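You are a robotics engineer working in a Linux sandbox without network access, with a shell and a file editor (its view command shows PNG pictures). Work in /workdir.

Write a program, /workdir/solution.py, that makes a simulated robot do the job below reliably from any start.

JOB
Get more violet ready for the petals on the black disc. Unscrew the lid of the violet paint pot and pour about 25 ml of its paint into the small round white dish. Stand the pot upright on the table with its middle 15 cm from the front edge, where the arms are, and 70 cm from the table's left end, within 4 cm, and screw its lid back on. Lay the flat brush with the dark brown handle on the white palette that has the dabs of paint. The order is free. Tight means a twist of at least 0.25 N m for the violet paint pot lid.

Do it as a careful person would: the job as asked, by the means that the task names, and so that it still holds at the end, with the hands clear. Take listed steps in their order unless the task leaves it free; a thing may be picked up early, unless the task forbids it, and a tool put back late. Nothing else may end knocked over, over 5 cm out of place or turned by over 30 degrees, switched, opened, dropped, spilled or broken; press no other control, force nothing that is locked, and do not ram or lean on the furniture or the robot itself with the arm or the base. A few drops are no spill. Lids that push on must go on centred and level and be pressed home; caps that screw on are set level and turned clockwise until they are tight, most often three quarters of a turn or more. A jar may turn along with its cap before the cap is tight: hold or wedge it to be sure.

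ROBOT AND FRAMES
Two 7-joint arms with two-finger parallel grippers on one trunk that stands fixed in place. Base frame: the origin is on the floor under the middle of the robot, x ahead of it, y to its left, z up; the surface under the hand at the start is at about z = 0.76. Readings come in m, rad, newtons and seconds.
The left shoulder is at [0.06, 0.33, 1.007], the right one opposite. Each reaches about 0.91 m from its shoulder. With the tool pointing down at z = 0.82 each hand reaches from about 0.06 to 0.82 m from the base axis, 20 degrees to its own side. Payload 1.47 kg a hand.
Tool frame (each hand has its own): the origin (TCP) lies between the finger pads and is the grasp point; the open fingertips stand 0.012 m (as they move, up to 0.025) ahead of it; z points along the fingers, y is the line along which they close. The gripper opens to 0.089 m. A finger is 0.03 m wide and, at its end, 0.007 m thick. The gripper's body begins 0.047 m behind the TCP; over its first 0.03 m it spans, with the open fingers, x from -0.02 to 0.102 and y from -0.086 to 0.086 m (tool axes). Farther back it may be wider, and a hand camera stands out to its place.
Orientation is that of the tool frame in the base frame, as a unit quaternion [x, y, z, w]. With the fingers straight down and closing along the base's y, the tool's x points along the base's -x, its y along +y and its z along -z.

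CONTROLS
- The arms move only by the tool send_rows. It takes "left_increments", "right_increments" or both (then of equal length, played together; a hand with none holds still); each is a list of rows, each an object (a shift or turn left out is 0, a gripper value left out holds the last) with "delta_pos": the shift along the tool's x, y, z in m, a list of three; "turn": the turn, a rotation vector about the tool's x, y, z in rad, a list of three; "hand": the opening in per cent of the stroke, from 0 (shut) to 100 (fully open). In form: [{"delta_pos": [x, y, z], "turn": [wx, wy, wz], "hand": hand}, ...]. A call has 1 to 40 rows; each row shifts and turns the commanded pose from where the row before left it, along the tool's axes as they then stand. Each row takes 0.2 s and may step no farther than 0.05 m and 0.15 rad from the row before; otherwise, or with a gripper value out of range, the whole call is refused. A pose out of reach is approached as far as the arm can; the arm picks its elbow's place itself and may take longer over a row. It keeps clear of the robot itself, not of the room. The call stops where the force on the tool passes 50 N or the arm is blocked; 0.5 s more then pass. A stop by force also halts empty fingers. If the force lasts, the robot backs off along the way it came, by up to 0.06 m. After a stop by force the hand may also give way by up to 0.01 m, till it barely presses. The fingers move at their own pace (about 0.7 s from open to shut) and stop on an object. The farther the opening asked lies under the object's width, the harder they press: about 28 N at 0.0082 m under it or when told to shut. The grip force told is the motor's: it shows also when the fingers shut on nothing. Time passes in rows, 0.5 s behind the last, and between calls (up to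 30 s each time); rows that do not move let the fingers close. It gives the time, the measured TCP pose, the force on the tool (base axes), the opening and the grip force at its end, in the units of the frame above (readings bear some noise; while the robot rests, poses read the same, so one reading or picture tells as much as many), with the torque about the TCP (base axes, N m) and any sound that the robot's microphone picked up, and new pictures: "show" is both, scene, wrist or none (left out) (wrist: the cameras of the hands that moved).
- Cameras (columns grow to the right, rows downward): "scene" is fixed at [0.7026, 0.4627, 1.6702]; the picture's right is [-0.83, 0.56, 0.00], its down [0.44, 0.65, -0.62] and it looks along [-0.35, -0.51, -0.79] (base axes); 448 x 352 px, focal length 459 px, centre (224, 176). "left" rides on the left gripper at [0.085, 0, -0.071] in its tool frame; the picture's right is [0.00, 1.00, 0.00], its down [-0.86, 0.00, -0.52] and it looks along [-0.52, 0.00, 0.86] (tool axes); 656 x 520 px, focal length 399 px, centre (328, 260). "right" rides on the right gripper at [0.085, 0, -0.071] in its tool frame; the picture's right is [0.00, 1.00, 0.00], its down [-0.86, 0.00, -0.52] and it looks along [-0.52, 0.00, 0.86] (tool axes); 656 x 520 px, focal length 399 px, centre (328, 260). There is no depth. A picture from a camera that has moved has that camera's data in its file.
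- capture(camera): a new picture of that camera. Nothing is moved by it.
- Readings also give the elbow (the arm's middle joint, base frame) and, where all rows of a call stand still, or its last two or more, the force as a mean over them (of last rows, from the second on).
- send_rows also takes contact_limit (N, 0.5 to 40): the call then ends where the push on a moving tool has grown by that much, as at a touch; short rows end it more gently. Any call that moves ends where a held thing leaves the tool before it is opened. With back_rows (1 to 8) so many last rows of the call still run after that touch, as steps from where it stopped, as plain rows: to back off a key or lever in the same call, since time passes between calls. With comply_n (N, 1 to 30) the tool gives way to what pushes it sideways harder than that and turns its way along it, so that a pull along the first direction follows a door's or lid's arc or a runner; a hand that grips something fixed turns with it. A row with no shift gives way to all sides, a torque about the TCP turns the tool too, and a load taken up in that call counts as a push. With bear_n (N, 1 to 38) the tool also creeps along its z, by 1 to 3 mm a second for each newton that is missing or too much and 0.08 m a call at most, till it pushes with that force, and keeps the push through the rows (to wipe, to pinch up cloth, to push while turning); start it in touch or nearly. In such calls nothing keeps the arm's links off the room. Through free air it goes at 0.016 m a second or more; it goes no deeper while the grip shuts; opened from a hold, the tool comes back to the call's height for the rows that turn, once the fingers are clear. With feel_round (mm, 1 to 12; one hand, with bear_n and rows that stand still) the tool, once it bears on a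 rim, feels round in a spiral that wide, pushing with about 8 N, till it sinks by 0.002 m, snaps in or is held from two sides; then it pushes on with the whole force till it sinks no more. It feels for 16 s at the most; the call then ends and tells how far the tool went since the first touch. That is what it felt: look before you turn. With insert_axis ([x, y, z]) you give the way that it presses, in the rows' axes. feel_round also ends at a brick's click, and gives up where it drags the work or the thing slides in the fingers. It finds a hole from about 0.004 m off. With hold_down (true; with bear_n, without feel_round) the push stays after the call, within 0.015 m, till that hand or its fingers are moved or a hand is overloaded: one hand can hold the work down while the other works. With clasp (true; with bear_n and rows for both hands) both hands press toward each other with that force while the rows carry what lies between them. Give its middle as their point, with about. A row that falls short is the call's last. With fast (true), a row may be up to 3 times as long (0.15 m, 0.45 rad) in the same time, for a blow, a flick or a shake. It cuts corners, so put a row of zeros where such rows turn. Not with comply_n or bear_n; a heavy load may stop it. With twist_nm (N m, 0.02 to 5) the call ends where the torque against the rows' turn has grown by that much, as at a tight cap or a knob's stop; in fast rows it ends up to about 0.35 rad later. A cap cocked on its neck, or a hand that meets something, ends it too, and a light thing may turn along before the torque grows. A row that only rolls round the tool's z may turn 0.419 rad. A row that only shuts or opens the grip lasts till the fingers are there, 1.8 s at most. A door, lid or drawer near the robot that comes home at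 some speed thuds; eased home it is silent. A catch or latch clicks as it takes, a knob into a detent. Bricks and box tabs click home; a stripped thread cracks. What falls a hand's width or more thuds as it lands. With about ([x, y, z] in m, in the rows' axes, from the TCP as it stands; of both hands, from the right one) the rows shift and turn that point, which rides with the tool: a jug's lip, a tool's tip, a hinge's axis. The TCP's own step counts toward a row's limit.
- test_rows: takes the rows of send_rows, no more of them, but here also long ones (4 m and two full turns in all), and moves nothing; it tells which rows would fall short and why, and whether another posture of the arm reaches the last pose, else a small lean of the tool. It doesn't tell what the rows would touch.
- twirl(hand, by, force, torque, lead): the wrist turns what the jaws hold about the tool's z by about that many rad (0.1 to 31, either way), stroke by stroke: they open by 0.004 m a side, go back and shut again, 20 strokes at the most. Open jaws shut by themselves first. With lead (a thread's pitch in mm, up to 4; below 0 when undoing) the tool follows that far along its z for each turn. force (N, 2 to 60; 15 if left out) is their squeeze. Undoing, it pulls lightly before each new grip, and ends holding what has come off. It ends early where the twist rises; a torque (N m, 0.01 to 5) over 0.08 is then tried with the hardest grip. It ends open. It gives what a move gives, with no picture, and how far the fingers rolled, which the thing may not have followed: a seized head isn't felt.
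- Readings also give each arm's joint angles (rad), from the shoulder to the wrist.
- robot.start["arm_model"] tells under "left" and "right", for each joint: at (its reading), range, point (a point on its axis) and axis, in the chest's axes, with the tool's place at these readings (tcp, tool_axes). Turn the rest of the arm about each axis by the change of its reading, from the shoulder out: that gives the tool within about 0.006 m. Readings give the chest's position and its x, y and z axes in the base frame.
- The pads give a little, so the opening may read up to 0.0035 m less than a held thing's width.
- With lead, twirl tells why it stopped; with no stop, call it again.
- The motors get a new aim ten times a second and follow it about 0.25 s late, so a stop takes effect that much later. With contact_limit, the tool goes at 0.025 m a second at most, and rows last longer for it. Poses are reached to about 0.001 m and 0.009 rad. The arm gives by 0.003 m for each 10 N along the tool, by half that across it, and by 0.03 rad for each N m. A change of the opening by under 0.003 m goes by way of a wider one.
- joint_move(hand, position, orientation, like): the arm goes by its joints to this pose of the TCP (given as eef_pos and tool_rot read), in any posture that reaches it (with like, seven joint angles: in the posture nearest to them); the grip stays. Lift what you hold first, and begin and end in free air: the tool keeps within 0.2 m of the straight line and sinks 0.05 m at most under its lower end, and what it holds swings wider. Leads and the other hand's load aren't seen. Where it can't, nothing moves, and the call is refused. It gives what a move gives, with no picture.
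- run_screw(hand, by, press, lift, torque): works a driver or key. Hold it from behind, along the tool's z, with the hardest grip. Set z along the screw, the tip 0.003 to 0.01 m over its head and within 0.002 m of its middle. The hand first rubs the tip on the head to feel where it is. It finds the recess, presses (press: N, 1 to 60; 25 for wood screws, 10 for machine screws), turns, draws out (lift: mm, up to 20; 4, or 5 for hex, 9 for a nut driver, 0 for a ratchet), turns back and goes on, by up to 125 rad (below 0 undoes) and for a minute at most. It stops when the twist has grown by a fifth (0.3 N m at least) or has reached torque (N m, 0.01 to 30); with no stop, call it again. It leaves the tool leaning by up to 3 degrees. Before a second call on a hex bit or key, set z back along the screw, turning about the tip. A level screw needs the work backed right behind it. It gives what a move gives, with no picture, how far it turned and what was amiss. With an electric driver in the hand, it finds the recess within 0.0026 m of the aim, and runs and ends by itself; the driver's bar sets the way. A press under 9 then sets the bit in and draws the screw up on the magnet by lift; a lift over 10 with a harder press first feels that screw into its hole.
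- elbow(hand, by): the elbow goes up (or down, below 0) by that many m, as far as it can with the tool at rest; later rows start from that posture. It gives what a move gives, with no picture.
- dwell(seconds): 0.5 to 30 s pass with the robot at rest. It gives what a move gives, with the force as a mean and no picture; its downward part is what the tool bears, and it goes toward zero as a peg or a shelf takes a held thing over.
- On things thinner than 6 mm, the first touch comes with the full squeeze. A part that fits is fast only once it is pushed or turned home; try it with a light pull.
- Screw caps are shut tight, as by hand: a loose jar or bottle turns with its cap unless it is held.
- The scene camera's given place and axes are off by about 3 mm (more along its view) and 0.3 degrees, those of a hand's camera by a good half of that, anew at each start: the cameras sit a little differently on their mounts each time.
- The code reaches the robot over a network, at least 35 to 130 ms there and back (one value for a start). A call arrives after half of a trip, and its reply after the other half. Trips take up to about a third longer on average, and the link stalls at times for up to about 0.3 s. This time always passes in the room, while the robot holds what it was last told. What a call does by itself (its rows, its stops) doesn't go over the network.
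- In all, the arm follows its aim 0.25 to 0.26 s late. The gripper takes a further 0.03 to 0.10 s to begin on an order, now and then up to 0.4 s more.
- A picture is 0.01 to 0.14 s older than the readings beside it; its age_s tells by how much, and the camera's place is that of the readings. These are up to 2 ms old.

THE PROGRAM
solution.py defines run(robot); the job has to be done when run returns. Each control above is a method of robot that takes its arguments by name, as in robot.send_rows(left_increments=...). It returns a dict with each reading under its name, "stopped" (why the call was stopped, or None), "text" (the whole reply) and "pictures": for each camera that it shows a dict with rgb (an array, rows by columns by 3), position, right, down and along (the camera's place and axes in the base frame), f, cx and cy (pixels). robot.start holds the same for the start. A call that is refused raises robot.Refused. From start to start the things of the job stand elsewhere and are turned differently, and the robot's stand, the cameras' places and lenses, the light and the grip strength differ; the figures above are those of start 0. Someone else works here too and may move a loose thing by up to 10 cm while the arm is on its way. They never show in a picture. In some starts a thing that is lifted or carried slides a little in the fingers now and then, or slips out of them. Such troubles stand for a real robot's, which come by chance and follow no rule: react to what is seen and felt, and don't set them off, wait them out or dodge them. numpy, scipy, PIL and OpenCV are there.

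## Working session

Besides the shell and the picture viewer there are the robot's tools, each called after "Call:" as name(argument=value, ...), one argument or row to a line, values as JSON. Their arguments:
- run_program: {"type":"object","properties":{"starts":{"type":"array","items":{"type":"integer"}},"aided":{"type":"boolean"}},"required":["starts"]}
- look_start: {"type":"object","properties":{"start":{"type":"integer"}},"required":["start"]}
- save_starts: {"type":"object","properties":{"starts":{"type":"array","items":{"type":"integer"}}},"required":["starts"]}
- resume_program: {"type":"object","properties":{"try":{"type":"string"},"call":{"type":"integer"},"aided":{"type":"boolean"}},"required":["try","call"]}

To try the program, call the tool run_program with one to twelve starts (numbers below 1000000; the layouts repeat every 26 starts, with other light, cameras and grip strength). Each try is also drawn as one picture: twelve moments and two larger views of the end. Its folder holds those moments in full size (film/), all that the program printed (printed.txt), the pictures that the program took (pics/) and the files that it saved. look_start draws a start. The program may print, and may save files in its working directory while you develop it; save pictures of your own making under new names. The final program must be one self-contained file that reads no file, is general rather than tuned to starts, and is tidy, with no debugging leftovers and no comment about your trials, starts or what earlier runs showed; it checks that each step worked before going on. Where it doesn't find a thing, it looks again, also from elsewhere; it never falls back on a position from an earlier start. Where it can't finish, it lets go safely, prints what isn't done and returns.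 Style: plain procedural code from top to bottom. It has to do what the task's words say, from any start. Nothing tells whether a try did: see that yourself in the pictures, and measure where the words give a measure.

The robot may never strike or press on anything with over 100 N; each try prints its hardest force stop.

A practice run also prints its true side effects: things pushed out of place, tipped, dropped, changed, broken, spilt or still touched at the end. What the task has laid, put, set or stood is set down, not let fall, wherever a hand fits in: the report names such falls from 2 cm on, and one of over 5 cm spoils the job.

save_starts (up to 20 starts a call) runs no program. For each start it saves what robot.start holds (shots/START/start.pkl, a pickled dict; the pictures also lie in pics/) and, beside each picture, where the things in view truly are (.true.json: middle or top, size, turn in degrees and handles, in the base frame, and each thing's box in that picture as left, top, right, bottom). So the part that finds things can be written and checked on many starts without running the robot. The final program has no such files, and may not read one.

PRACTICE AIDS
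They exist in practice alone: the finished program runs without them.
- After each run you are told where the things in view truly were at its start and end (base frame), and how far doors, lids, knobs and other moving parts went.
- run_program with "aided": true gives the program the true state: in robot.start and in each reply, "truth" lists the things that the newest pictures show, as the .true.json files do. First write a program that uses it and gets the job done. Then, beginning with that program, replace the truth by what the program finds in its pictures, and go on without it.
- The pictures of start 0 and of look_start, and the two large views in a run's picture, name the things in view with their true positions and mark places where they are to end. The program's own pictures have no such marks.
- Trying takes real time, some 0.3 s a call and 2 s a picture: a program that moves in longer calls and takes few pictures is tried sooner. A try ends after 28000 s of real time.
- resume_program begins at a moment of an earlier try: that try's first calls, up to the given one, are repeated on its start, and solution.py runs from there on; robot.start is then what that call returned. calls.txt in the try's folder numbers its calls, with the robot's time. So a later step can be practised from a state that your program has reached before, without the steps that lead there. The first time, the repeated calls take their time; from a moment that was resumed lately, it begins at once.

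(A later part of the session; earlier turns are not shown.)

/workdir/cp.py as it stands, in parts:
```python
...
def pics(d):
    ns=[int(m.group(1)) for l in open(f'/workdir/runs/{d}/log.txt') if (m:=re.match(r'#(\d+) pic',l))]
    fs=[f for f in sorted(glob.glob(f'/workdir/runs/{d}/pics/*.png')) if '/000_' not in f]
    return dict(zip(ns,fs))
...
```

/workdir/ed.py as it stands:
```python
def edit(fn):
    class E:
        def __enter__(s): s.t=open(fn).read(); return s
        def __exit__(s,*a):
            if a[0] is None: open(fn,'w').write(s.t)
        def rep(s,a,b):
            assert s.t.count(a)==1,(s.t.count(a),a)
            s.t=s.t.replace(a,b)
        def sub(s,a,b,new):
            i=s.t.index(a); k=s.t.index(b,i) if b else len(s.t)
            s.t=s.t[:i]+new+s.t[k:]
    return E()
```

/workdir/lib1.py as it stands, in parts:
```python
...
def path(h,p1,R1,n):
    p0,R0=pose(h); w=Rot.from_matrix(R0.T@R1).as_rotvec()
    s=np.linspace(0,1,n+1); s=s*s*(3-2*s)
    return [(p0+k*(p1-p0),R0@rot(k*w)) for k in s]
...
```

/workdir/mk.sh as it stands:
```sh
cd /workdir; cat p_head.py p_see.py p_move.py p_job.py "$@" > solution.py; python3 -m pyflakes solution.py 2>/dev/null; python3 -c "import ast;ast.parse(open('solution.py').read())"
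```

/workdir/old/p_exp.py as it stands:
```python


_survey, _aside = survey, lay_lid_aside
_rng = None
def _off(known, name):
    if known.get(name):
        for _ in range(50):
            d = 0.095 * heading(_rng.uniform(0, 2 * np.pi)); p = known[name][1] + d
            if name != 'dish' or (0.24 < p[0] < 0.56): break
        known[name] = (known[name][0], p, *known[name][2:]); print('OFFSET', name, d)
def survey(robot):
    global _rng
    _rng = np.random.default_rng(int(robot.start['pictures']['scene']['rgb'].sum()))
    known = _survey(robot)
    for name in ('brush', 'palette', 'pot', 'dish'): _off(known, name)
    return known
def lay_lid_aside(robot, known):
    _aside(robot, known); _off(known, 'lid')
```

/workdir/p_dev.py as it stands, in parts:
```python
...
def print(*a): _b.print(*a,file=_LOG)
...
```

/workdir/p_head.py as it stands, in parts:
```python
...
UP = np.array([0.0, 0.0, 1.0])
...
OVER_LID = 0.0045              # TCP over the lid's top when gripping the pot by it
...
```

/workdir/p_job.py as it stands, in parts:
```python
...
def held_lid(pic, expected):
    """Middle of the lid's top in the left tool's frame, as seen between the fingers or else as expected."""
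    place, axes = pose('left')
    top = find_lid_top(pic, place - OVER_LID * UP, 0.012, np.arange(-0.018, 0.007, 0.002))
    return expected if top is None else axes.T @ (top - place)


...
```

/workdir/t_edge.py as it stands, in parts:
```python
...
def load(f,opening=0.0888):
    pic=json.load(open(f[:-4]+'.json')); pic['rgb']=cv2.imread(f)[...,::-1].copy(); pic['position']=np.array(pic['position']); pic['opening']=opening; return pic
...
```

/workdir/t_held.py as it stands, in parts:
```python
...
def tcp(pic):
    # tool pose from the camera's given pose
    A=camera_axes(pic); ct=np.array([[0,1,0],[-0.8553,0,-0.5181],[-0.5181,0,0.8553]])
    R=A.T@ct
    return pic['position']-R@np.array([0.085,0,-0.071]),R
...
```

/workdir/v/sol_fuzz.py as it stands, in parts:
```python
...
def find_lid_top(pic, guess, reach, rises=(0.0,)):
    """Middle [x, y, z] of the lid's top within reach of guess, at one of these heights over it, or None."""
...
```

```bash
cd /workdir && cat p_see.py
```

```text
# ---------------------------------------------------------------- pictures


def camera_axes(pic):
    return np.array([pic['right'], pic['down'], pic['along']], float)


def to_pixels(pic, points):
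    """Column and row of base-frame points."""
    q = (np.asarray(points, float) - pic['position']) @ camera_axes(pic).T
    depth = np.maximum(q[..., 2], 1e-6)
    return (pic['cx'] - 0.5 + pic['f'] * q[..., 0] / depth,
            pic['cy'] - 0.5 + pic['f'] * q[..., 1] / depth)


def to_rays(pic, col, row):
    col, row = np.asarray(col, float), np.asarray(row, float)
    rays = np.stack([(col + 0.5 - pic['cx']) / pic['f'], (row + 0.5 - pic['cy']) / pic['f'], np.ones_like(col)], -1)
    return rays @ camera_axes(pic)


def to_level(pic, col, row, z):
    """Where the rays through these pixels meet the level z."""
    rays = to_rays(pic, col, row)
    return pic['position'] + rays * ((z - pic['position'][2]) / rays[..., 2])[..., None]


def clear_of_hand(pic):
    """Mask of the part of a hand camera's picture that the fingers, and a brush in them, leave free."""
    row, col = np.indices(pic['rgb'].shape[:2])
    down, aside = (row - pic['cy']) / pic['f'], np.abs(col - pic['cx']) / pic['f']
    if pic['opening'] > 0.085:
        free = (down < 0.125) | (aside < 0.30)
    else:
        free = (down < 0.08) | (aside > (pic['opening'] + 0.03) / 0.22 + (down - 0.08))
    if pic['opening'] < 0.015:
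        free &= aside > 0.11
    free[:3], free[-3:], free[:, :3], free[:, -3:] = False, False, False, False
    return free


def balanced(pic):
    """The picture in units of the table top's colour."""
    if 'balanced' not in pic:
        rgb = pic['rgb'].astype(np.float32)
        sample = rgb[::4, ::4].reshape(-1, 3)
        light = sample.sum(1)
        low, high = np.percentile(light, [50, 90])
        white = np.median(sample[(light >= low) & (light <= high)], axis=0)
        pic['balanced'] = rgb / np.maximum(white, 1.0).astype(np.float32)
    return pic['balanced']


def top_view(pic, z, centre, half, cell, whole=False):
    """The level z around centre as seen from above (rows along x, columns along y), its seen part and its axes."""
    xs = centre[0] + np.arange(-half[0], half[0] + cell / 2, cell)
    ys = centre[1] + np.arange(-half[1], half[1] + cell / 2, cell)
    grid = np.stack(np.broadcast_arrays(xs[:, None], ys[None, :], z), -1)
    col, row = (np.clip(v, -9, 9999).astype(np.float32) for v in to_pixels(pic, grid))
    image = balanced(pic)
    pixels_per_cell = cell * pic['f'] / max(pic['position'][2] - z, 0.02)
    if pixels_per_cell > 1.5:
        image = cv2.GaussianBlur(image, (0, 0), 0.4 * pixels_per_cell)
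    view = cv2.remap(image, col, row, cv2.INTER_LINEAR, borderMode=cv2.BORDER_REPLICATE)
    free = np.ones(image.shape[:2], bool) if whole else clear_of_hand(pic)
    seen = cv2.remap(free.astype(np.uint8), col, row, cv2.INTER_NEAREST) > 0
    return view, seen, xs, ys


def gaze(pic, z):
    """Middle and half size of the patch of the level z that the picture shows well."""
    reach = max(pic['position'][2] - z, 0.05)
    return to_level(pic, pic['cx'], pic['cy'] - 40, z)[:2], (1.1 * reach, 1.1 * reach)


def slopes(view, blur):
    grey = cv2.GaussianBlur(np.log(view.mean(2) + 0.05), (0, 0), blur)
    return np.gradient(grey)


def violet(colours):
    """How surely each colour is the dark violet of the paint and the lid, from 0 to 1."""
    red, green, blue = np.moveaxis(colours, -1, 0)
    tint = (np.minimum(red + 0.02, blue) - green) / (green + 0.08)
    return np.clip((tint - 0.09) / 0.10, 0, 1) * np.clip((0.52 - green) / 0.08, 0, 1) * (blue > 0.9 * red)


def disc(radius, size=None):
    size = size or int(np.ceil(radius))
    i, j = np.mgrid[-size:size + 1, -size:size + 1]
    return (np.hypot(i, j) <= radius).astype(np.float32)


def average(image, kernel):
    kernel = (kernel / kernel.sum()).astype(np.float32)
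    return cv2.filter2D(image.astype(np.float32), -1, kernel, borderType=cv2.BORDER_CONSTANT)


def heading(angle):
    return np.array([np.cos(angle), np.sin(angle)])


def peak(score):
    return np.unravel_index(np.argmax(score), score.shape)


def spokes(pic, image, centre, radii, angles):
    """Values of the image along level spokes round centre, and the pixels they lie at."""
    out = np.stack([np.cos(angles), np.sin(angles), np.zeros_like(angles)], -1)
    col, row = to_pixels(pic, np.asarray(centre) + out[:, None, :] * radii[None, :, None])
    return map_coordinates(image, [row, col], order=1, mode='nearest'), col, row


# ---------------------------------------------------------------- finding things


def find_edge(pic, axis, outward, start, middle, half_length):
    """The table's edge met first when going outward from start along this axis (0: x, 1: y).

    Gives its place level with middle and its slope, or None.
    """
    cell = 0.002
    centre, half = [middle, middle], [half_length, half_length]
    centre[axis], half[axis] = start + outward * 0.25, 0.25
    view, seen, xs, ys = top_view(pic, TABLE_Z, centre, half, cell)
    grey = np.log(view.mean(2) + 0.05)
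    across, along = (xs, ys) if axis == 0 else (ys, xs)
    if axis == 1:
        grey, seen = grey.T, seen.T
    if outward < 0:
        grey, seen, across = grey[::-1], seen[::-1], across[::-1]
    step = np.abs(gaussian_filter1d(cv2.blur(grey, (5, 1)), 1.0, axis=0, order=1))
    seen = cv2.erode(seen.astype(np.uint8), np.ones((7, 5), np.uint8), borderValue=0) > 0
    crest = seen & (step > 0.009) & (step >= np.roll(step, 1, 0)) & (step >= np.roll(step, -1, 0))
    near = cv2.dilate(crest.astype(np.uint8), np.ones((3, 1), np.uint8)) > 0
    slants = np.tan(np.radians(np.arange(-8, 8.1, 0.25)))
    share = np.zeros((len(slants), len(across)))
    for k, slant in enumerate(slants):
        rows = np.arange(len(across))[:, None] + np.round(outward * slant * (along - middle) / cell).astype(int)
        line = np.clip(rows, 0, len(across) - 1), np.arange(len(along))
        share[k] = near[line].sum(1) / np.maximum(seen[line].sum(1), 0.7 * len(along))
    found = np.nonzero(share.max(0) > 0.72)[0]
    if not len(found):
        return None
    k, row = peak(share[:, found[0]:found[0] + 4])
    slope, place = slants[k], across[found[0] + row]
    for _ in range(2):
        i, j = np.nonzero(crest & (np.abs(across[:, None] - place - slope * (along - middle)) < 2 * cell))
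        slope, place = np.polyfit(along[j] - middle, across[i], 1)
    return float(place), float(slope)


def ring_votes(view, seen, radius, contrast, rising):
    """For each cell, the share of a circle round it (radius in cells) that runs along an edge.

    An edge that is brighter on its outer side counts by the weight rising.
    """
    gx, gy = slopes(view, 0.7)
    size = int(radius) + 3
    i, j = np.mgrid[-size:size + 1, -size:size + 1]
    ring = np.abs(np.hypot(i, j) - radius) < 0.8
    sector = np.round(np.arctan2(j, i) / (np.pi / 8)).astype(int) % 16
    votes = np.zeros(seen.shape, np.float32)
    for k in range(16):
        c, s = np.cos(k * np.pi / 8), np.sin(k * np.pi / 8)
        outward = gx * c + gy * s
        edge = np.clip((np.abs(outward) - 1.5 * np.abs(gy * c - gx * s)) / contrast, 0, 1)
        votes += average(edge * np.where(outward > 0, rising, 1) * seen, ring & (sector == k)) / 16
    return votes


def fit_circle(pic, centre, radius, band, free_level=False, falling=False):
    """Sharper centre [x, y, z] of a level circle of about this radius, from the edges within band of it."""
    image = cv2.GaussianBlur(np.log(balanced(pic) + 0.05), (0, 0), 0.7)
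    angles, radii = np.arange(120) * np.pi / 60, radius + np.linspace(-band, band, 31)
    centre = np.array(centre, float)
    for _ in range(2):
        change = 0
        for channel in range(3):
            values, col, row = spokes(pic, image[..., channel], centre, radii, angles)
            slope = gaussian_filter1d(values, 1.0, axis=1, order=1)
            change = change + (-slope if falling else np.abs(slope))
        at = change.argmax(1)
        good = (at > 0) & (at < len(radii) - 1) & (change.max(1) > 0.25 * np.median(change.max(1)))
        if good.sum() < 40:
            break
        col, row = col[good, at[good]], row[good, at[good]]

        def misfit(v):
            z, r = (v[2], radius) if free_level else (centre[2], v[2])
            return np.linalg.norm(to_level(pic, col, row, z)[:, :2] - v[:2], axis=1) - r

        fit = least_squares(misfit, [*centre[:2], centre[2] if free_level else radius],
                            loss='cauchy', f_scale=3e-4, x_scale=1e-3).x
        centre = fit if free_level else np.array([*fit[:2], centre[2]])
    return centre


def find_dish(pic, around=None):
    """Middle of the dish, by its round rim and pale inside: (score, [x, y]) or None."""
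    cell = 0.0015
    centre, half = gaze(pic, DISH_RIM_Z) if around is None else (around, (0.19, 0.19))
    view, seen, xs, ys = top_view(pic, DISH_RIM_Z, centre, half, cell)
    radius = DISH_RADIUS / cell
    pale = (view.min(2) > 0.45) & (view.max(2) - view.min(2) < 0.13)
    votes = ring_votes(view, seen, radius, 0.02, 0.4) * (average(pale | (violet(view) > 0.3), disc(radius)) > 0.85)
    i, j = peak(votes)
    if votes[i, j] < 0.52:
        return None
    return float(votes[i, j]), fit_circle(pic, [xs[i], ys[j], DISH_RIM_Z], DISH_RADIUS, 0.0025, falling=True)[:2]


def find_lid_top(pic, guess, reach, rises=(0.0,)):
    """Middle [x, y, z] of the lid's top within reach of guess, at one of these heights over it, or None."""
    cell, best = 0.0006, None
    for rise in rises:
        z = guess[2] + rise
        view, seen, xs, ys = top_view(pic, z, guess, [reach + LID_RADIUS + 0.003] * 2, cell, whole=True)
        red, green, blue = np.moveaxis(view, -1, 0)
        tinted = (np.minimum(red, blue) > green - 0.01) & (red + blue > 2.06 * green) & (green < 0.7)
        rough = np.hypot(*slopes(view, 1.0)) > 0.06
        face = disc(0.88 * LID_RADIUS / cell)
        votes = ring_votes(view, seen, LID_RADIUS / cell, 0.04, 1.0) - 2 * average(rough, face)
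        votes *= (average(tinted, face) > 0.5) & (np.hypot(xs[:, None] - guess[0], ys[None, :] - guess[1]) <= reach)
        i, j = peak(votes)
        if best is None or votes[i, j] > best[0]:
            best = votes[i, j], [xs[i], ys[j], z]
    if best[0] < 0.5:
        return None
    return fit_circle(pic, best[1], LID_RADIUS, 0.0012, free_level=len(rises) > 1)


def find_collar(pic, guess):
    """Middle [x, y, z] of the violet ring round the foot of the open pot's neck, near guess, or None."""
    cell, best = 0.0005, None
    outer, inner = LID_RADIUS / cell, NECK_RADIUS / cell
    ring = disc(outer - 0.5) - disc(inner + 0.5, int(np.ceil(outer - 0.5)))
    for z in guess[2] + np.arange(-0.012, 0.009, 0.002):
        view, seen, xs, ys = top_view(pic, z, guess, [LID_RADIUS + 0.018] * 2, cell, whole=True)
        votes = sum(ring_votes(view, seen, radius, 0.04, 1.0) for radius in (outer, inner)) / 2
        votes *= average(violet(view), ring)
        i, j = peak(votes)
        if best is None or votes[i, j] > best[0]:
            best = votes[i, j], [xs[i], ys[j], z]
    return fit_circle(pic, best[1], LID_RADIUS, 0.0009) if best[0] > 0.33 else None


def find_violet(pic, z, dish=None):
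    """Rough middle of the lid at the level z, as a violet disc outside the dish: (score, [x, y]) or None."""
    cell = 0.0015
    view, seen, xs, ys = top_view(pic, z, *gaze(pic, z), cell)
    mask = violet(view) * seen
    radius = LID_RADIUS / cell
    inside = average(mask, disc(0.9 * radius))
    outside = average(mask, disc(1.6 * radius) - disc(1.15 * radius, int(np.ceil(1.6 * radius))))
    score = inside - outside
    if dish:
        puddle = to_level(pic, *to_pixels(pic, [*dish[1], PUDDLE_Z]), z)
        score[np.hypot(xs[:, None] - puddle[0], ys[None, :] - puddle[1]) < 0.025] = 0
    i, j = peak(score)
    if inside[i, j] < 0.85 or score[i, j] < 0.6:
        return None
    return float(score[i, j]), np.array([xs[i], ys[j]])


def find_lying_pot(pic):
    """The pot on its side, by its violet lid, shoulder and foot: (score, middle, unit vector to its lid) or None."""
    cell, z = 0.0015, TABLE_Z + 1.3 * POT_RADIUS
    view, seen, xs, ys = top_view(pic, z, *gaze(pic, z), cell)
    mask = np.maximum(violet(view), view[..., 1] < 0.12) * seen
    size = int(0.06 / cell)
    i, j = np.mgrid[-size:size + 1, -size:size + 1] * cell
    # Zones of the pot: from and to along it, from and to out from its axis, and their weights.
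    zones = [(0.024, 0.036, 0, 0.020, 0.35), (0.006, 0.022, 0, 0.015, 0.35), (-0.032, -0.026, 0, 0.020, 0.3),
             (0.018, 0.023, 0.019, 0.024, -0.1), (-0.036, 0.036, 0.026, 0.033, -0.6),
             (0.039, 0.046, 0, 0.022, -0.3), (-0.044, -0.037, 0, 0.022, -0.3)]
    best = None
    for angle in np.radians(np.arange(0, 360, 4)):
        u, v = i * np.cos(angle) + j * np.sin(angle), np.abs(j * np.cos(angle) - i * np.sin(angle))
        areas = [((u >= a) & (u <= b) & (v >= c) & (v <= d), weight) for a, b, c, d, weight in zones]
        score = cv2.filter2D(mask.astype(np.float32), -1, sum(area * weight / area.sum() for area, weight in areas))
        at = peak(score)
        if best is None or score[at] > best[0]:
            best = float(score[at]), np.array([xs[at[0]], ys[at[1]]]), heading(angle)
    return best if best[0] > 0.69 else None


def is_hollow(pic, middle):
    """Whether the lid here shows its shadowed inside rather than its even top."""
    view, _, xs, ys = top_view(pic, TOP_Z['lid'], middle, (LID_RADIUS, LID_RADIUS), 0.0006, whole=True)
    grey = cv2.GaussianBlur(np.log(view.mean(2) + 0.02), (0, 0), 1.0)
    inside = np.hypot(xs[:, None] - middle[0], ys[None, :] - middle[1]) < 0.77 * LID_RADIUS
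    return np.ptp(np.percentile(grey[inside], [5, 90])) > 0.45


def find_palette(pic, around=None):
    """The pale rectangle with dabs of paint in it, or None.

    Gives (score, middle [x, y], unit vector along it, unit vector across it away from the dabs).
    """
    cell = 0.003
    centre, half = gaze(pic, PALETTE_RIM_Z) if around is None else (around, (0.3, 0.3))
    view, seen, xs, ys = top_view(pic, PALETTE_RIM_Z, centre, half, cell)
    gx, gy = slopes(view, 0.7)
    length, width = PALETTE_SIZE[0] / 2 / cell, PALETTE_SIZE[1] / 2 / cell
    size = int(np.hypot(length, width)) + 2
    i, j = np.mgrid[-size:size + 1, -size:size + 1]
    painted = (view.max(2) - view.min(2) > 0.2) & seen
    best = None
    for angle in np.radians(np.arange(0, 180, 2.5)):
        c, s = np.cos(angle), np.sin(angle)
        u, v = np.abs(i * c + j * s), np.abs(j * c - i * s)
        along, across = np.abs(gx * c + gy * s), np.abs(gy * c - gx * s)
        ends = (np.abs(u - length) < 0.8) & (v < width - 3)
        sides = (np.abs(v - width) < 0.8) & (u < length - 3)
        score = (average(np.clip((along - 2 * across) / 0.03, 0, 1) * seen, ends)
                 + average(np.clip((across - 2 * along) / 0.03, 0, 1) * seen, sides)) / 2
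        dabs = average(painted, (u < length - 5) & (v < width - 5))
        score *= (dabs > 0.005) & (dabs < 0.15)
        at = peak(score)
        if best is None or score[at] > best[0]:
            best = float(score[at]), np.array([xs[at[0]], ys[at[1]]]), angle
    score, middle, angle = best
    if score < 0.58:
        return None
    along, across = heading(angle), heading(angle + np.pi / 2)
    i, j = np.nonzero(painted)
    dabs = np.stack([xs[i], ys[j]], -1) - middle
    dabs = dabs[(np.abs(dabs @ along) < (length - 5) * cell) & (np.abs(dabs @ across) < (width - 5) * cell)]
    return score, middle, along, across if np.sum(dabs @ across) < 0 else -across


def brown(colours):
    """How surely each colour is the dark brown of the brush's handle, from 0 to 1."""
    red, green, blue = np.moveaxis(colours, -1, 0)
    warm = (red - blue) / (red + 0.05)
    hue = (green - blue) / np.maximum(red - blue, 1e-3)
    return (np.clip((warm - 0.08) / 0.08, 0, 1) * np.clip((0.68 - red) / 0.08, 0, 1)
            * np.clip((0.62 - warm) / 0.10, 0, 1) * (hue > -0.05) * (hue < 0.62))


def find_brush(pic, around=None):
    """The long thin dark brown handle: (score, middle of the brush [x, y], unit vector to its head) or None."""
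    cell = 0.0015
    centre, half = gaze(pic, BRUSH_Z) if around is None else (around, (0.21, 0.21))
    view, seen, xs, ys = top_view(pic, BRUSH_Z, centre, half, cell, whole=True)
    mask = brown(view) * seen
    warm = (view[..., 0] > 1.2 * view[..., 2] + 0.02) & seen
    size = int(0.05 / cell)
    i, j = np.mgrid[-size:size + 1, -size:size + 1]
    best = None
    for angle in np.radians(np.arange(0, 180, 4)):
        c, s = np.cos(angle), np.sin(angle)
        u, v = np.abs(i * c + j * s) * cell, np.abs(j * c - i * s) * cell
        core, flanks = (u < 0.045) & (v < 0.0025), (u < 0.045) & (v > 0.007) & (v < 0.012)
        score = average(mask, core) - 2 * average(warm, flanks)
        at = peak(score)
        if best is None or score[at] > best[0]:
            best = float(score[at]), np.array([xs[at[0]], ys[at[1]]]), angle
    score, middle, angle = best
    if score < 0.55:
        return None
    i, j = np.nonzero(mask > 0.4)
    points = np.stack([xs[i], ys[j]], -1)
    for _ in range(3):
        along, across = heading(angle), heading(angle + np.pi / 2)
        u, v = (points - middle) @ along, (points - middle) @ across
        on = np.nonzero(np.abs(v) < 0.006)[0]
        on = on[np.argsort(u[on])]
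        pieces = np.split(on, np.nonzero(np.diff(u[on]) > 0.012)[0] + 1)
        on = max(pieces, key=lambda piece: np.sum(np.abs(u[piece]) < 0.045))
        slope, offset = np.polyfit(u[on], v[on], 1)
        halfway = np.mean(np.percentile(u[on], [0.5, 99.5]))
        middle = middle + halfway * along + (offset + slope * halfway) * across
        angle += np.arctan(slope)
    i, j = np.nonzero(warm & (view[..., 0] > 1.35 * view[..., 1]))
    points = np.stack([xs[i], ys[j]], -1) - middle
    u, v = points @ heading(angle), points @ heading(angle + np.pi / 2)
    bristles = np.sign(u[(np.abs(np.abs(u) - 0.102) < 0.02) & (np.abs(v) < 0.008)]).sum()
    head = heading(angle) * (-1 if bristles < 0 else 1)
    return score, middle + head * (0.016 if abs(bristles) > 8 else 0.0), head


def paint_in_dish(pic, dish):
    """Millilitres of paint in the dish, and whether read from a settled level rather than a puddle's spread."""
    green = cv2.GaussianBlur(balanced(pic)[..., 1], (0, 0), 0.5)
    away = np.arctan2(*(dish - pic['position'][:2])[::-1])
    angles, radii = away + np.radians(np.arange(-95, 96, 2.5)), np.linspace(0.024, 0.044, 101)
    values, col, row = spokes(pic, green, [*dish, DISH_RIM_Z - FULL_DEPTH], radii, angles)
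    wall = np.percentile(values[:, 65:80], 60)
    edge = []
    for value, c, r in zip(values - (wall + 0.15) / 2, col, row):
        rises = [k for k in np.nonzero((value[:-11] < 0) & (value[1:-10] >= 0))[0] if (value[k + 1:k + 11] > 0).all()]
        if rises:
            k = rises[-1] + value[rises[-1]] / (value[rises[-1]] - value[rises[-1] + 1])
            edge.append([np.interp(k, np.arange(len(c)), c), np.interp(k, np.arange(len(r)), r)])
    if len(edge) > 30:
        col, row = np.transpose(edge)

        def misfit(v):
            reach = np.linalg.norm(to_level(pic, col, row, DISH_RIM_Z - v[0])[:, :2] - dish, axis=1)
            return reach - v[1]

        fit = least_squares(misfit, [FULL_DEPTH, FULL_RADIUS], loss='cauchy', f_scale=2e-4, x_scale=1e-3)
        depth, radius = fit.x
        too_wide = radius - FULL_RADIUS + WALL_FLARE * (depth - FULL_DEPTH)
        if np.median(np.abs(fit.fun)) < 3e-4 and abs(too_wide) < 0.0015:
            # The wall flares, so the pool's width tells its level too.
            return PAINT_ML + (FULL_DEPTH - depth + 0.65 * too_wide) * np.pi * radius ** 2 * 1e6, True
    cell = 0.0005
    view, _, xs, ys = top_view(pic, PUDDLE_Z, dish, (0.04, 0.04), cell)
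    dark = (view[..., 1] < 0.42) & (np.hypot(xs[:, None] - dish[0], ys[None, :] - dish[1]) < 0.033)
    return dark.sum() * cell ** 2 * PUDDLE_THICKNESS * 1e6, False
```

```bash
cd /workdir && cat t_held.py && cat t_edge.py | head -30 && ls runs | tail -30 && cat p_exp.py && cat cp.py
```

```text
from t_edge import *
def tcp(pic):
    # tool pose from the camera's given pose
    A=camera_axes(pic); ct=np.array([[0,1,0],[-0.8553,0,-0.5181],[-0.5181,0,0.8553]])
    R=A.T@ct
    return pic['position']-R@np.array([0.085,0,-0.071]),R
def held(f):
    pic=load(f); p,R=tcp(pic)
    top=find_lid_top(pic,p-OVER_LID*UP,0.012,np.arange(-0.018,0.007,0.002))
    return pic,p,R,top
if __name__=='__main__':
    ims=[]
    for f in sys.argv[1:]:
        pic,p,R,top=held(f)
        print(f,np.round(p,4),None if top is None else (np.round(top,4),np.round(R.T@(top-p),4)))
        im=pic['rgb'][...,::-1].astype(np.float32); im=(255*(im/255)**0.6).astype(np.uint8)
        S=3; im=cv2.resize(im,None,fx=S,fy=S,interpolation=cv2.INTER_CUBIC)
        if top is not None:
            a=np.arange(60)*np.pi/30
            c,r=to_pixels(pic,top+LID_RADIUS*np.stack([np.cos(a),np.sin(a),0*a],-1))
            for x,y in zip(c,r): cv2.circle(im,(int((x+.5)*S),int((y+.5)*S)),1,(0,255,0),-1)
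        ims.append(im[200*S:450*S,220*S:440*S])
    cv2.imwrite('v/a.png',np.vstack([np.hstack(ims[i:i+2]) for i in range(0,len(ims),2)]))
import re,glob,json,sys,os
exec(open('p_head.py').read()+open('p_see.py').read()+open('p_move.py').read()+open('p_job.py').read())
import data
def load(f,opening=0.0888):
    pic=json.load(open(f[:-4]+'.json')); pic['rgb']=cv2.imread(f)[...,::-1].copy(); pic['position']=np.array(pic['position']); pic['opening']=opening; return pic
N=int(os.environ.get('N',4))
def one(d):
    s=int(d.split('start')[1]); T=data.truth(s)['craft table']; c=T.get('top') or T.get('middle')
    fs=[f for f in sorted(glob.glob(d+'/pics/*.png')) if '/000_' not in f and 'scene' not in f][:N]
    out=[]
    for fn,tr in ((front_edge,c[0]-0.4),(left_end,c[1]+0.8)):
        r=[fn(load(f)) for f in fs]
        out.append(' '.join('-' if v is None else '%.0f/%.0f'%((v[0]-tr)*1e3,v[1]*1e3) for v in r))
    return d.split('/')[-1].replace('start','')+' F '+out[0]+' | E '+out[1]
if __name__=='__main__':
    from multiprocessing import Pool
    ds=sorted(d for r in sys.argv[1:] for d in glob.glob(f'/workdir/runs/{r}_start*'))
    print('\n'.join(Pool(4).map(one,ds)))
029_start107
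029_start108
029_start110
029_start111
029_start112
029_start113
029_start114
029_start98
029_start99
030_start105
031_start105
032_start105
033_start105
034_start105
035_start105
036_start105
037_start115
037_start116
037_start117
037_start118
037_start119
037_start120
037_start121
037_start123
037_start124
037_start125
037_start126
037_start131
038_start120
039_start120


def show(robot, tag, truth=True):
    r = latest
    s = f"{tag:6} L{r['left_eef_pos']} F{np.round(r['left_wrist_force'],1)} Rz{r['right_eef_pos'][2]}"
    if truth:
        T = {t['name']: t for t in robot.capture(camera='left').get('truth') or []}
        p, l = T.get('violet paint pot'), T.get('violet paint pot lid')
        if p and l: s += f" || {np.round((np.array(l['centre'])-p['centre'])*1e3)} tilt {l['tilt']}/{p['tilt']} hand {np.round((np.array(l['centre'])-r['left_eef_pos'])*1e3)} pot {np.round((np.array(p['centre'])-r['right_eef_pos'])*1e3)}"
    print(s)

OFF = []
_aim, _touch = aim_lid, touch
def aim_lid(robot, known):
    _aim(robot, known)
    if OFF: shift(robot, 'left', np.r_[OFF.pop(0), 0] / 1e3, rest=3)
    show(robot, 'above')
def touch(robot, hand, place, limit):
    show(robot, 'turned')
    r = _touch(robot, hand, place, limit)
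    show(robot, 'caught' if r else 'FREE', False)
    return r


def run(robot):
    note(robot.start)
    known = {'lid place': np.array([0.4213, 0.1507, 0.9663]), 'seat': np.array([0.0038, -0.0014, 0.0103]), 'holding': pose('right')}
    home = pose('right')
    for offs in ([], [], [(1.5, -1)], [(2, 0)], [(-1, -1.5)], [(1, 2)], []):
        print('---', offs); OFF[:] = offs
        if not start_thread(robot, known): print('not started'); return
        off = pose('left')[1].T @ np.r_[pose('right')[0][0] - pose('left')[0][0], 0, 0]
        note(robot.send_rows(left_increments=[{'delta_pos': [0, 0, -0.003]}] + [{'turn': [0, 0, -0.2]}] * 13 + [{}] * 2))
        if shift(robot, 'left', 0.02 * UP, speed=0.05, contact_limit=15): print('stuck'); return
        move(robot, 'right', *home, rest=3); track_pot(known)
        travel(robot, 'left', known['lid place'] + OVER_NECK * UP, tool(FACING), speed=0.15, clear=1.02, rest=3)
# pictures by call number: python3 cp.py run_start n1 n2 ... -> file names
import sys,glob,re
def pics(d):
    ns=[int(m.group(1)) for l in open(f'/workdir/runs/{d}/log.txt') if (m:=re.match(r'#(\d+) pic',l))]
    fs=[f for f in sorted(glob.glob(f'/workdir/runs/{d}/pics/*.png')) if '/000_' not in f]
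    return dict(zip(ns,fs))
if __name__=='__main__':
    p=pics(sys.argv[1]); print(' '.join(p[int(n)] for n in sys.argv[2:]))
```

```bash
cd /workdir && cat > t_wide.py <<'EOF'
from t_held import *
from cp import pics
from multiprocessing import Pool
def cases(d):
    P=pics(d); out=[]; last=None
    for l in open(f'runs/{d}/log.txt'):
        m=re.match(r'#(\d+) pic',l)
        if m: last=int(m.group(1))
        if l.startswith('  held_lid') and last in P: out.append(P[last])
    return out
def one(f):
    pic=load(f); p,R=tcp(pic)
    a=find_lid_top(pic,p-OVER_LID*UP,0.012,np.arange(-0.018,0.007,0.002))
    b=find_lid_top(pic,p-OVER_LID*UP,0.012,np.arange(-0.018,0.017,0.002))
    s=lambda t: None if t is None else np.round(R.T@(t-p)*1e3,1)
    same = (a is None and b is None) or (a is not None and b is not None and np.abs(a-b).max()<3e-4)
    return same, f, s(a), s(b)
if __name__=='__main__':
    fs=[]
    for d in sorted(glob.glob('runs/037_*'))+sorted(glob.glob('runs/021_*'))+sorted(glob.glob('runs/028_*')):
        fs+=cases(os.path.basename(d))
    fs+=[f for f in sorted(glob.glob('runs/039_start120/pics/*left.png'))][-30:]
    print(len(fs))
    R=Pool(4).map(one,fs)
    print(sum(r[0] for r in R))
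    for r in R:
        if not r[0] or r[2] is None: print(r[1:])
EOF
time python3 t_wide.py
```

```text
185
183
('/workdir/runs/037_start120/pics/123_left.png', None, None)
('runs/039_start120/pics/189_left.png', None, array([-7.3,  0.6, -4.1]))
('runs/039_start120/pics/198_left.png', None, None)
('runs/039_start120/pics/200_left.png', None, None)
('runs/039_start120/pics/207_left.png', None, array([-7.7,  0.6, -3.8]))
real	1m57.671s
user	3m51.034s
sys	0m1.156s
```

```bash
cd /workdir && sed -i 's/np.arange(-0.018,0.007,0.002))$/np.arange(-0.018,0.017,0.002))/' t_held.py && python3 t_held.py runs/039_start120/pics/{189,198,200,207}_left.png && cat runs/039_start120/printed.txt | tail -22
```

```text
runs/039_start120/pics/189_left.png [0.4223 0.1492 1.0413] (array([0.415 , 0.1486, 1.0453]), array([-0.0073,  0.0006, -0.0041]))
runs/039_start120/pics/198_left.png [0.4214 0.1485 1.0387] None
runs/039_start120/pics/200_left.png [0.42   0.1482 0.9851] None
runs/039_start120/pics/207_left.png [0.4214 0.1483 1.0382] (array([0.4137, 0.1477, 1.042 ]), array([-0.0077,  0.0006, -0.0038]))
FREE   L[0.4247, 0.1405, 1.0064] F[-0.2  0.5  0.1] Rz0.9149
above  L[0.4268, 0.1489, 0.9741] F[-0.5 -0.6 -0.8] Rz0.9149 || [-1.  0. 45.] tilt 1/1 hand [ -4.   0. -10.] pot [-0. -2.  4.]
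turned L[0.4205, 0.1447, 0.962] F[6.8 2.6 5.1] Rz0.9139 || [ 0.  0. 34.] tilt 1/1 hand [  1.   4. -10.] pot [-0. -1.  4.]
caught L[0.4201, 0.1475, 0.9711] F[ 0.7 -0.8  2. ] Rz0.923
--- [(2, 0)]
above  L[0.4305, 0.1489, 0.9756] F[ 0.2  0.2 -0.1] Rz0.9151 || [ 2.  0. 46.] tilt 0/1 hand [ -5.   0. -10.] pot [-0. -2.  5.]
turned L[0.4253, 0.1417, 0.9697] F[-1.7 -0.5  6. ] Rz0.9139 || [ 0. -3. 41.] tilt 0/1 hand [ -0.   4. -10.] pot [ 0. -2.  5.]
FREE   L[0.4249, 0.1429, 1.007] F[-0.2  0.6  0.3] Rz0.9153
above  L[0.4308, 0.1482, 0.9785] F[-0.7 -0.9 -0.1] Rz0.9152 || [ 2. -1. 49.] tilt 0/1 hand [ -5.  -0. -10.] pot [-1. -2.  5.]
turned L[0.4243, 0.1422, 0.96] F[1.1 1.9 5.5] Rz0.9124 || [ 0. -1. 34.] tilt 1/2 hand [-0.  5. -9.] pot [-0. -1.  5.]
caught L[0.4234, 0.1446, 0.9696] F[0.7 0.9 0.7] Rz0.9219
--- [(-1, -1.5)]
above  L[0.418, 0.1478, 0.9853] F[ 0.5 -0.8 -0.7] Rz0.9151 || [-11.  -3.  67.] tilt 1/1 hand [-5.  0.  2.] pot [-0. -1.  5.]
turned L[0.4237, 0.1516, 0.9577] F[-1.1 -0.1  5.8] Rz0.9135 || [-1.  6. 41.] tilt 1/1 hand [-1.  4.  1.] pot [-0. -2.  5.]
FREE   L[0.4242, 0.1539, 0.9947] F[-1.4  0.1 -0.3] Rz0.9149
above  L[0.4193, 0.1476, 0.9853] F[0.  0.2 0. ] Rz0.9149 || [-9. -2. 68.] tilt 0/1 hand [-4.  0.  2.] pot [-0. -1.  4.]
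turned L[0.4254, 0.1537, 0.9582] F[-2.7 -2.5  6.8] Rz0.9136 || [ 0.  9. 41.] tilt 1/1 hand [-0.  5.  1.] pot [-0. -2.  4.]
FREE   L[0.4262, 0.1563, 0.9954] F[-0.3  0.6 -0.5] Rz0.9147
above  L[0.4303, 0.149, 0.9668] F[-0.1  0.2  0.2] Rz0.9147 || [ 2. -1. 49.] tilt 1/1 hand [-4.  0.  1.] pot [-0. -1.  4.]
turned L[0.4276, 0.1455, 0.9553] F[ 1.1 -0.2  1.5] Rz0.914 || [ 0.  0. 38.] tilt 1/1 hand [-5.  2.  1.] pot [-1. -3.  4.]
FREE   L[0.4277, 0.1454, 0.9949] F[-0.5 -0.3  0.3] Rz0.9128
not started
```

View /workdir/v/a.png

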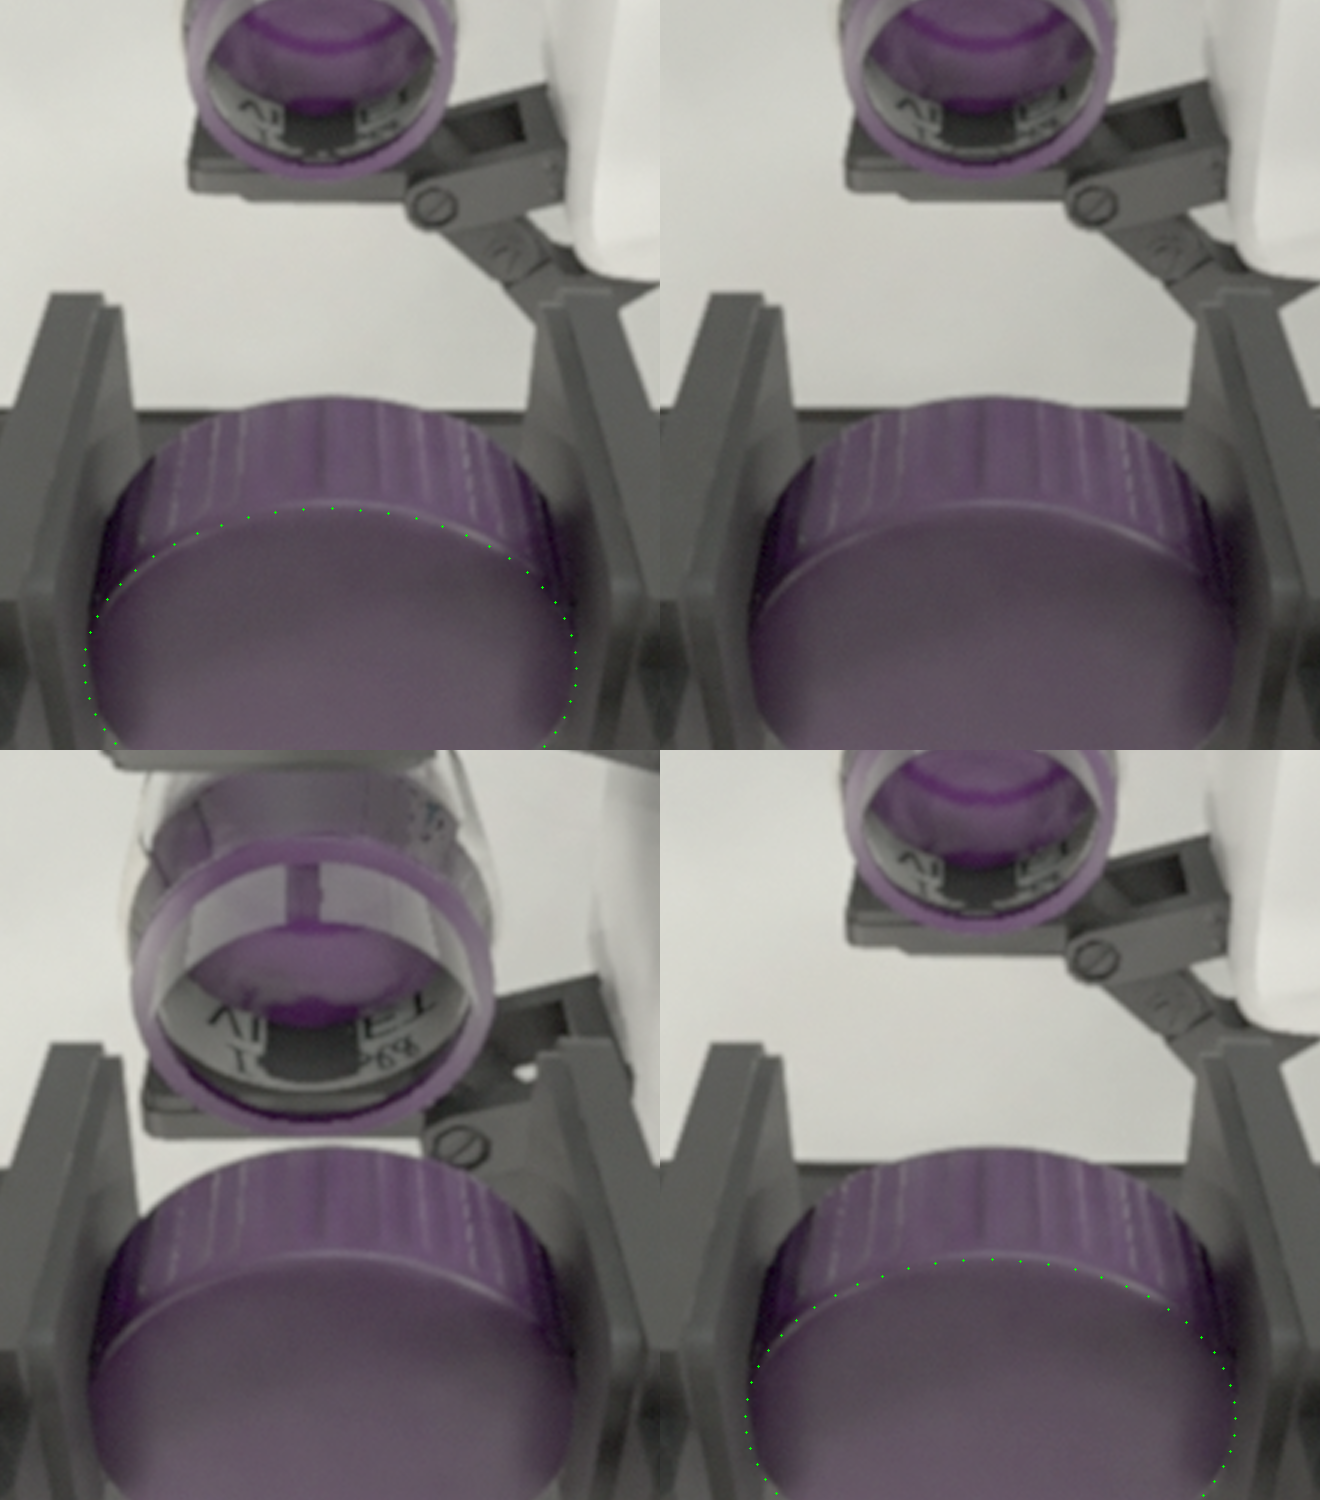

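```bash
cd /workdir && PYTHONPATH=. python3 - <<'EOF'
from ed import edit
with edit('p_job.py') as e:
    e.rep("np.arange(-0.018, 0.007, 0.002))", "np.arange(-0.018, 0.015, 0.002))")
EOF
sh mk.sh p_dev.py
```

```text
(no output)
```

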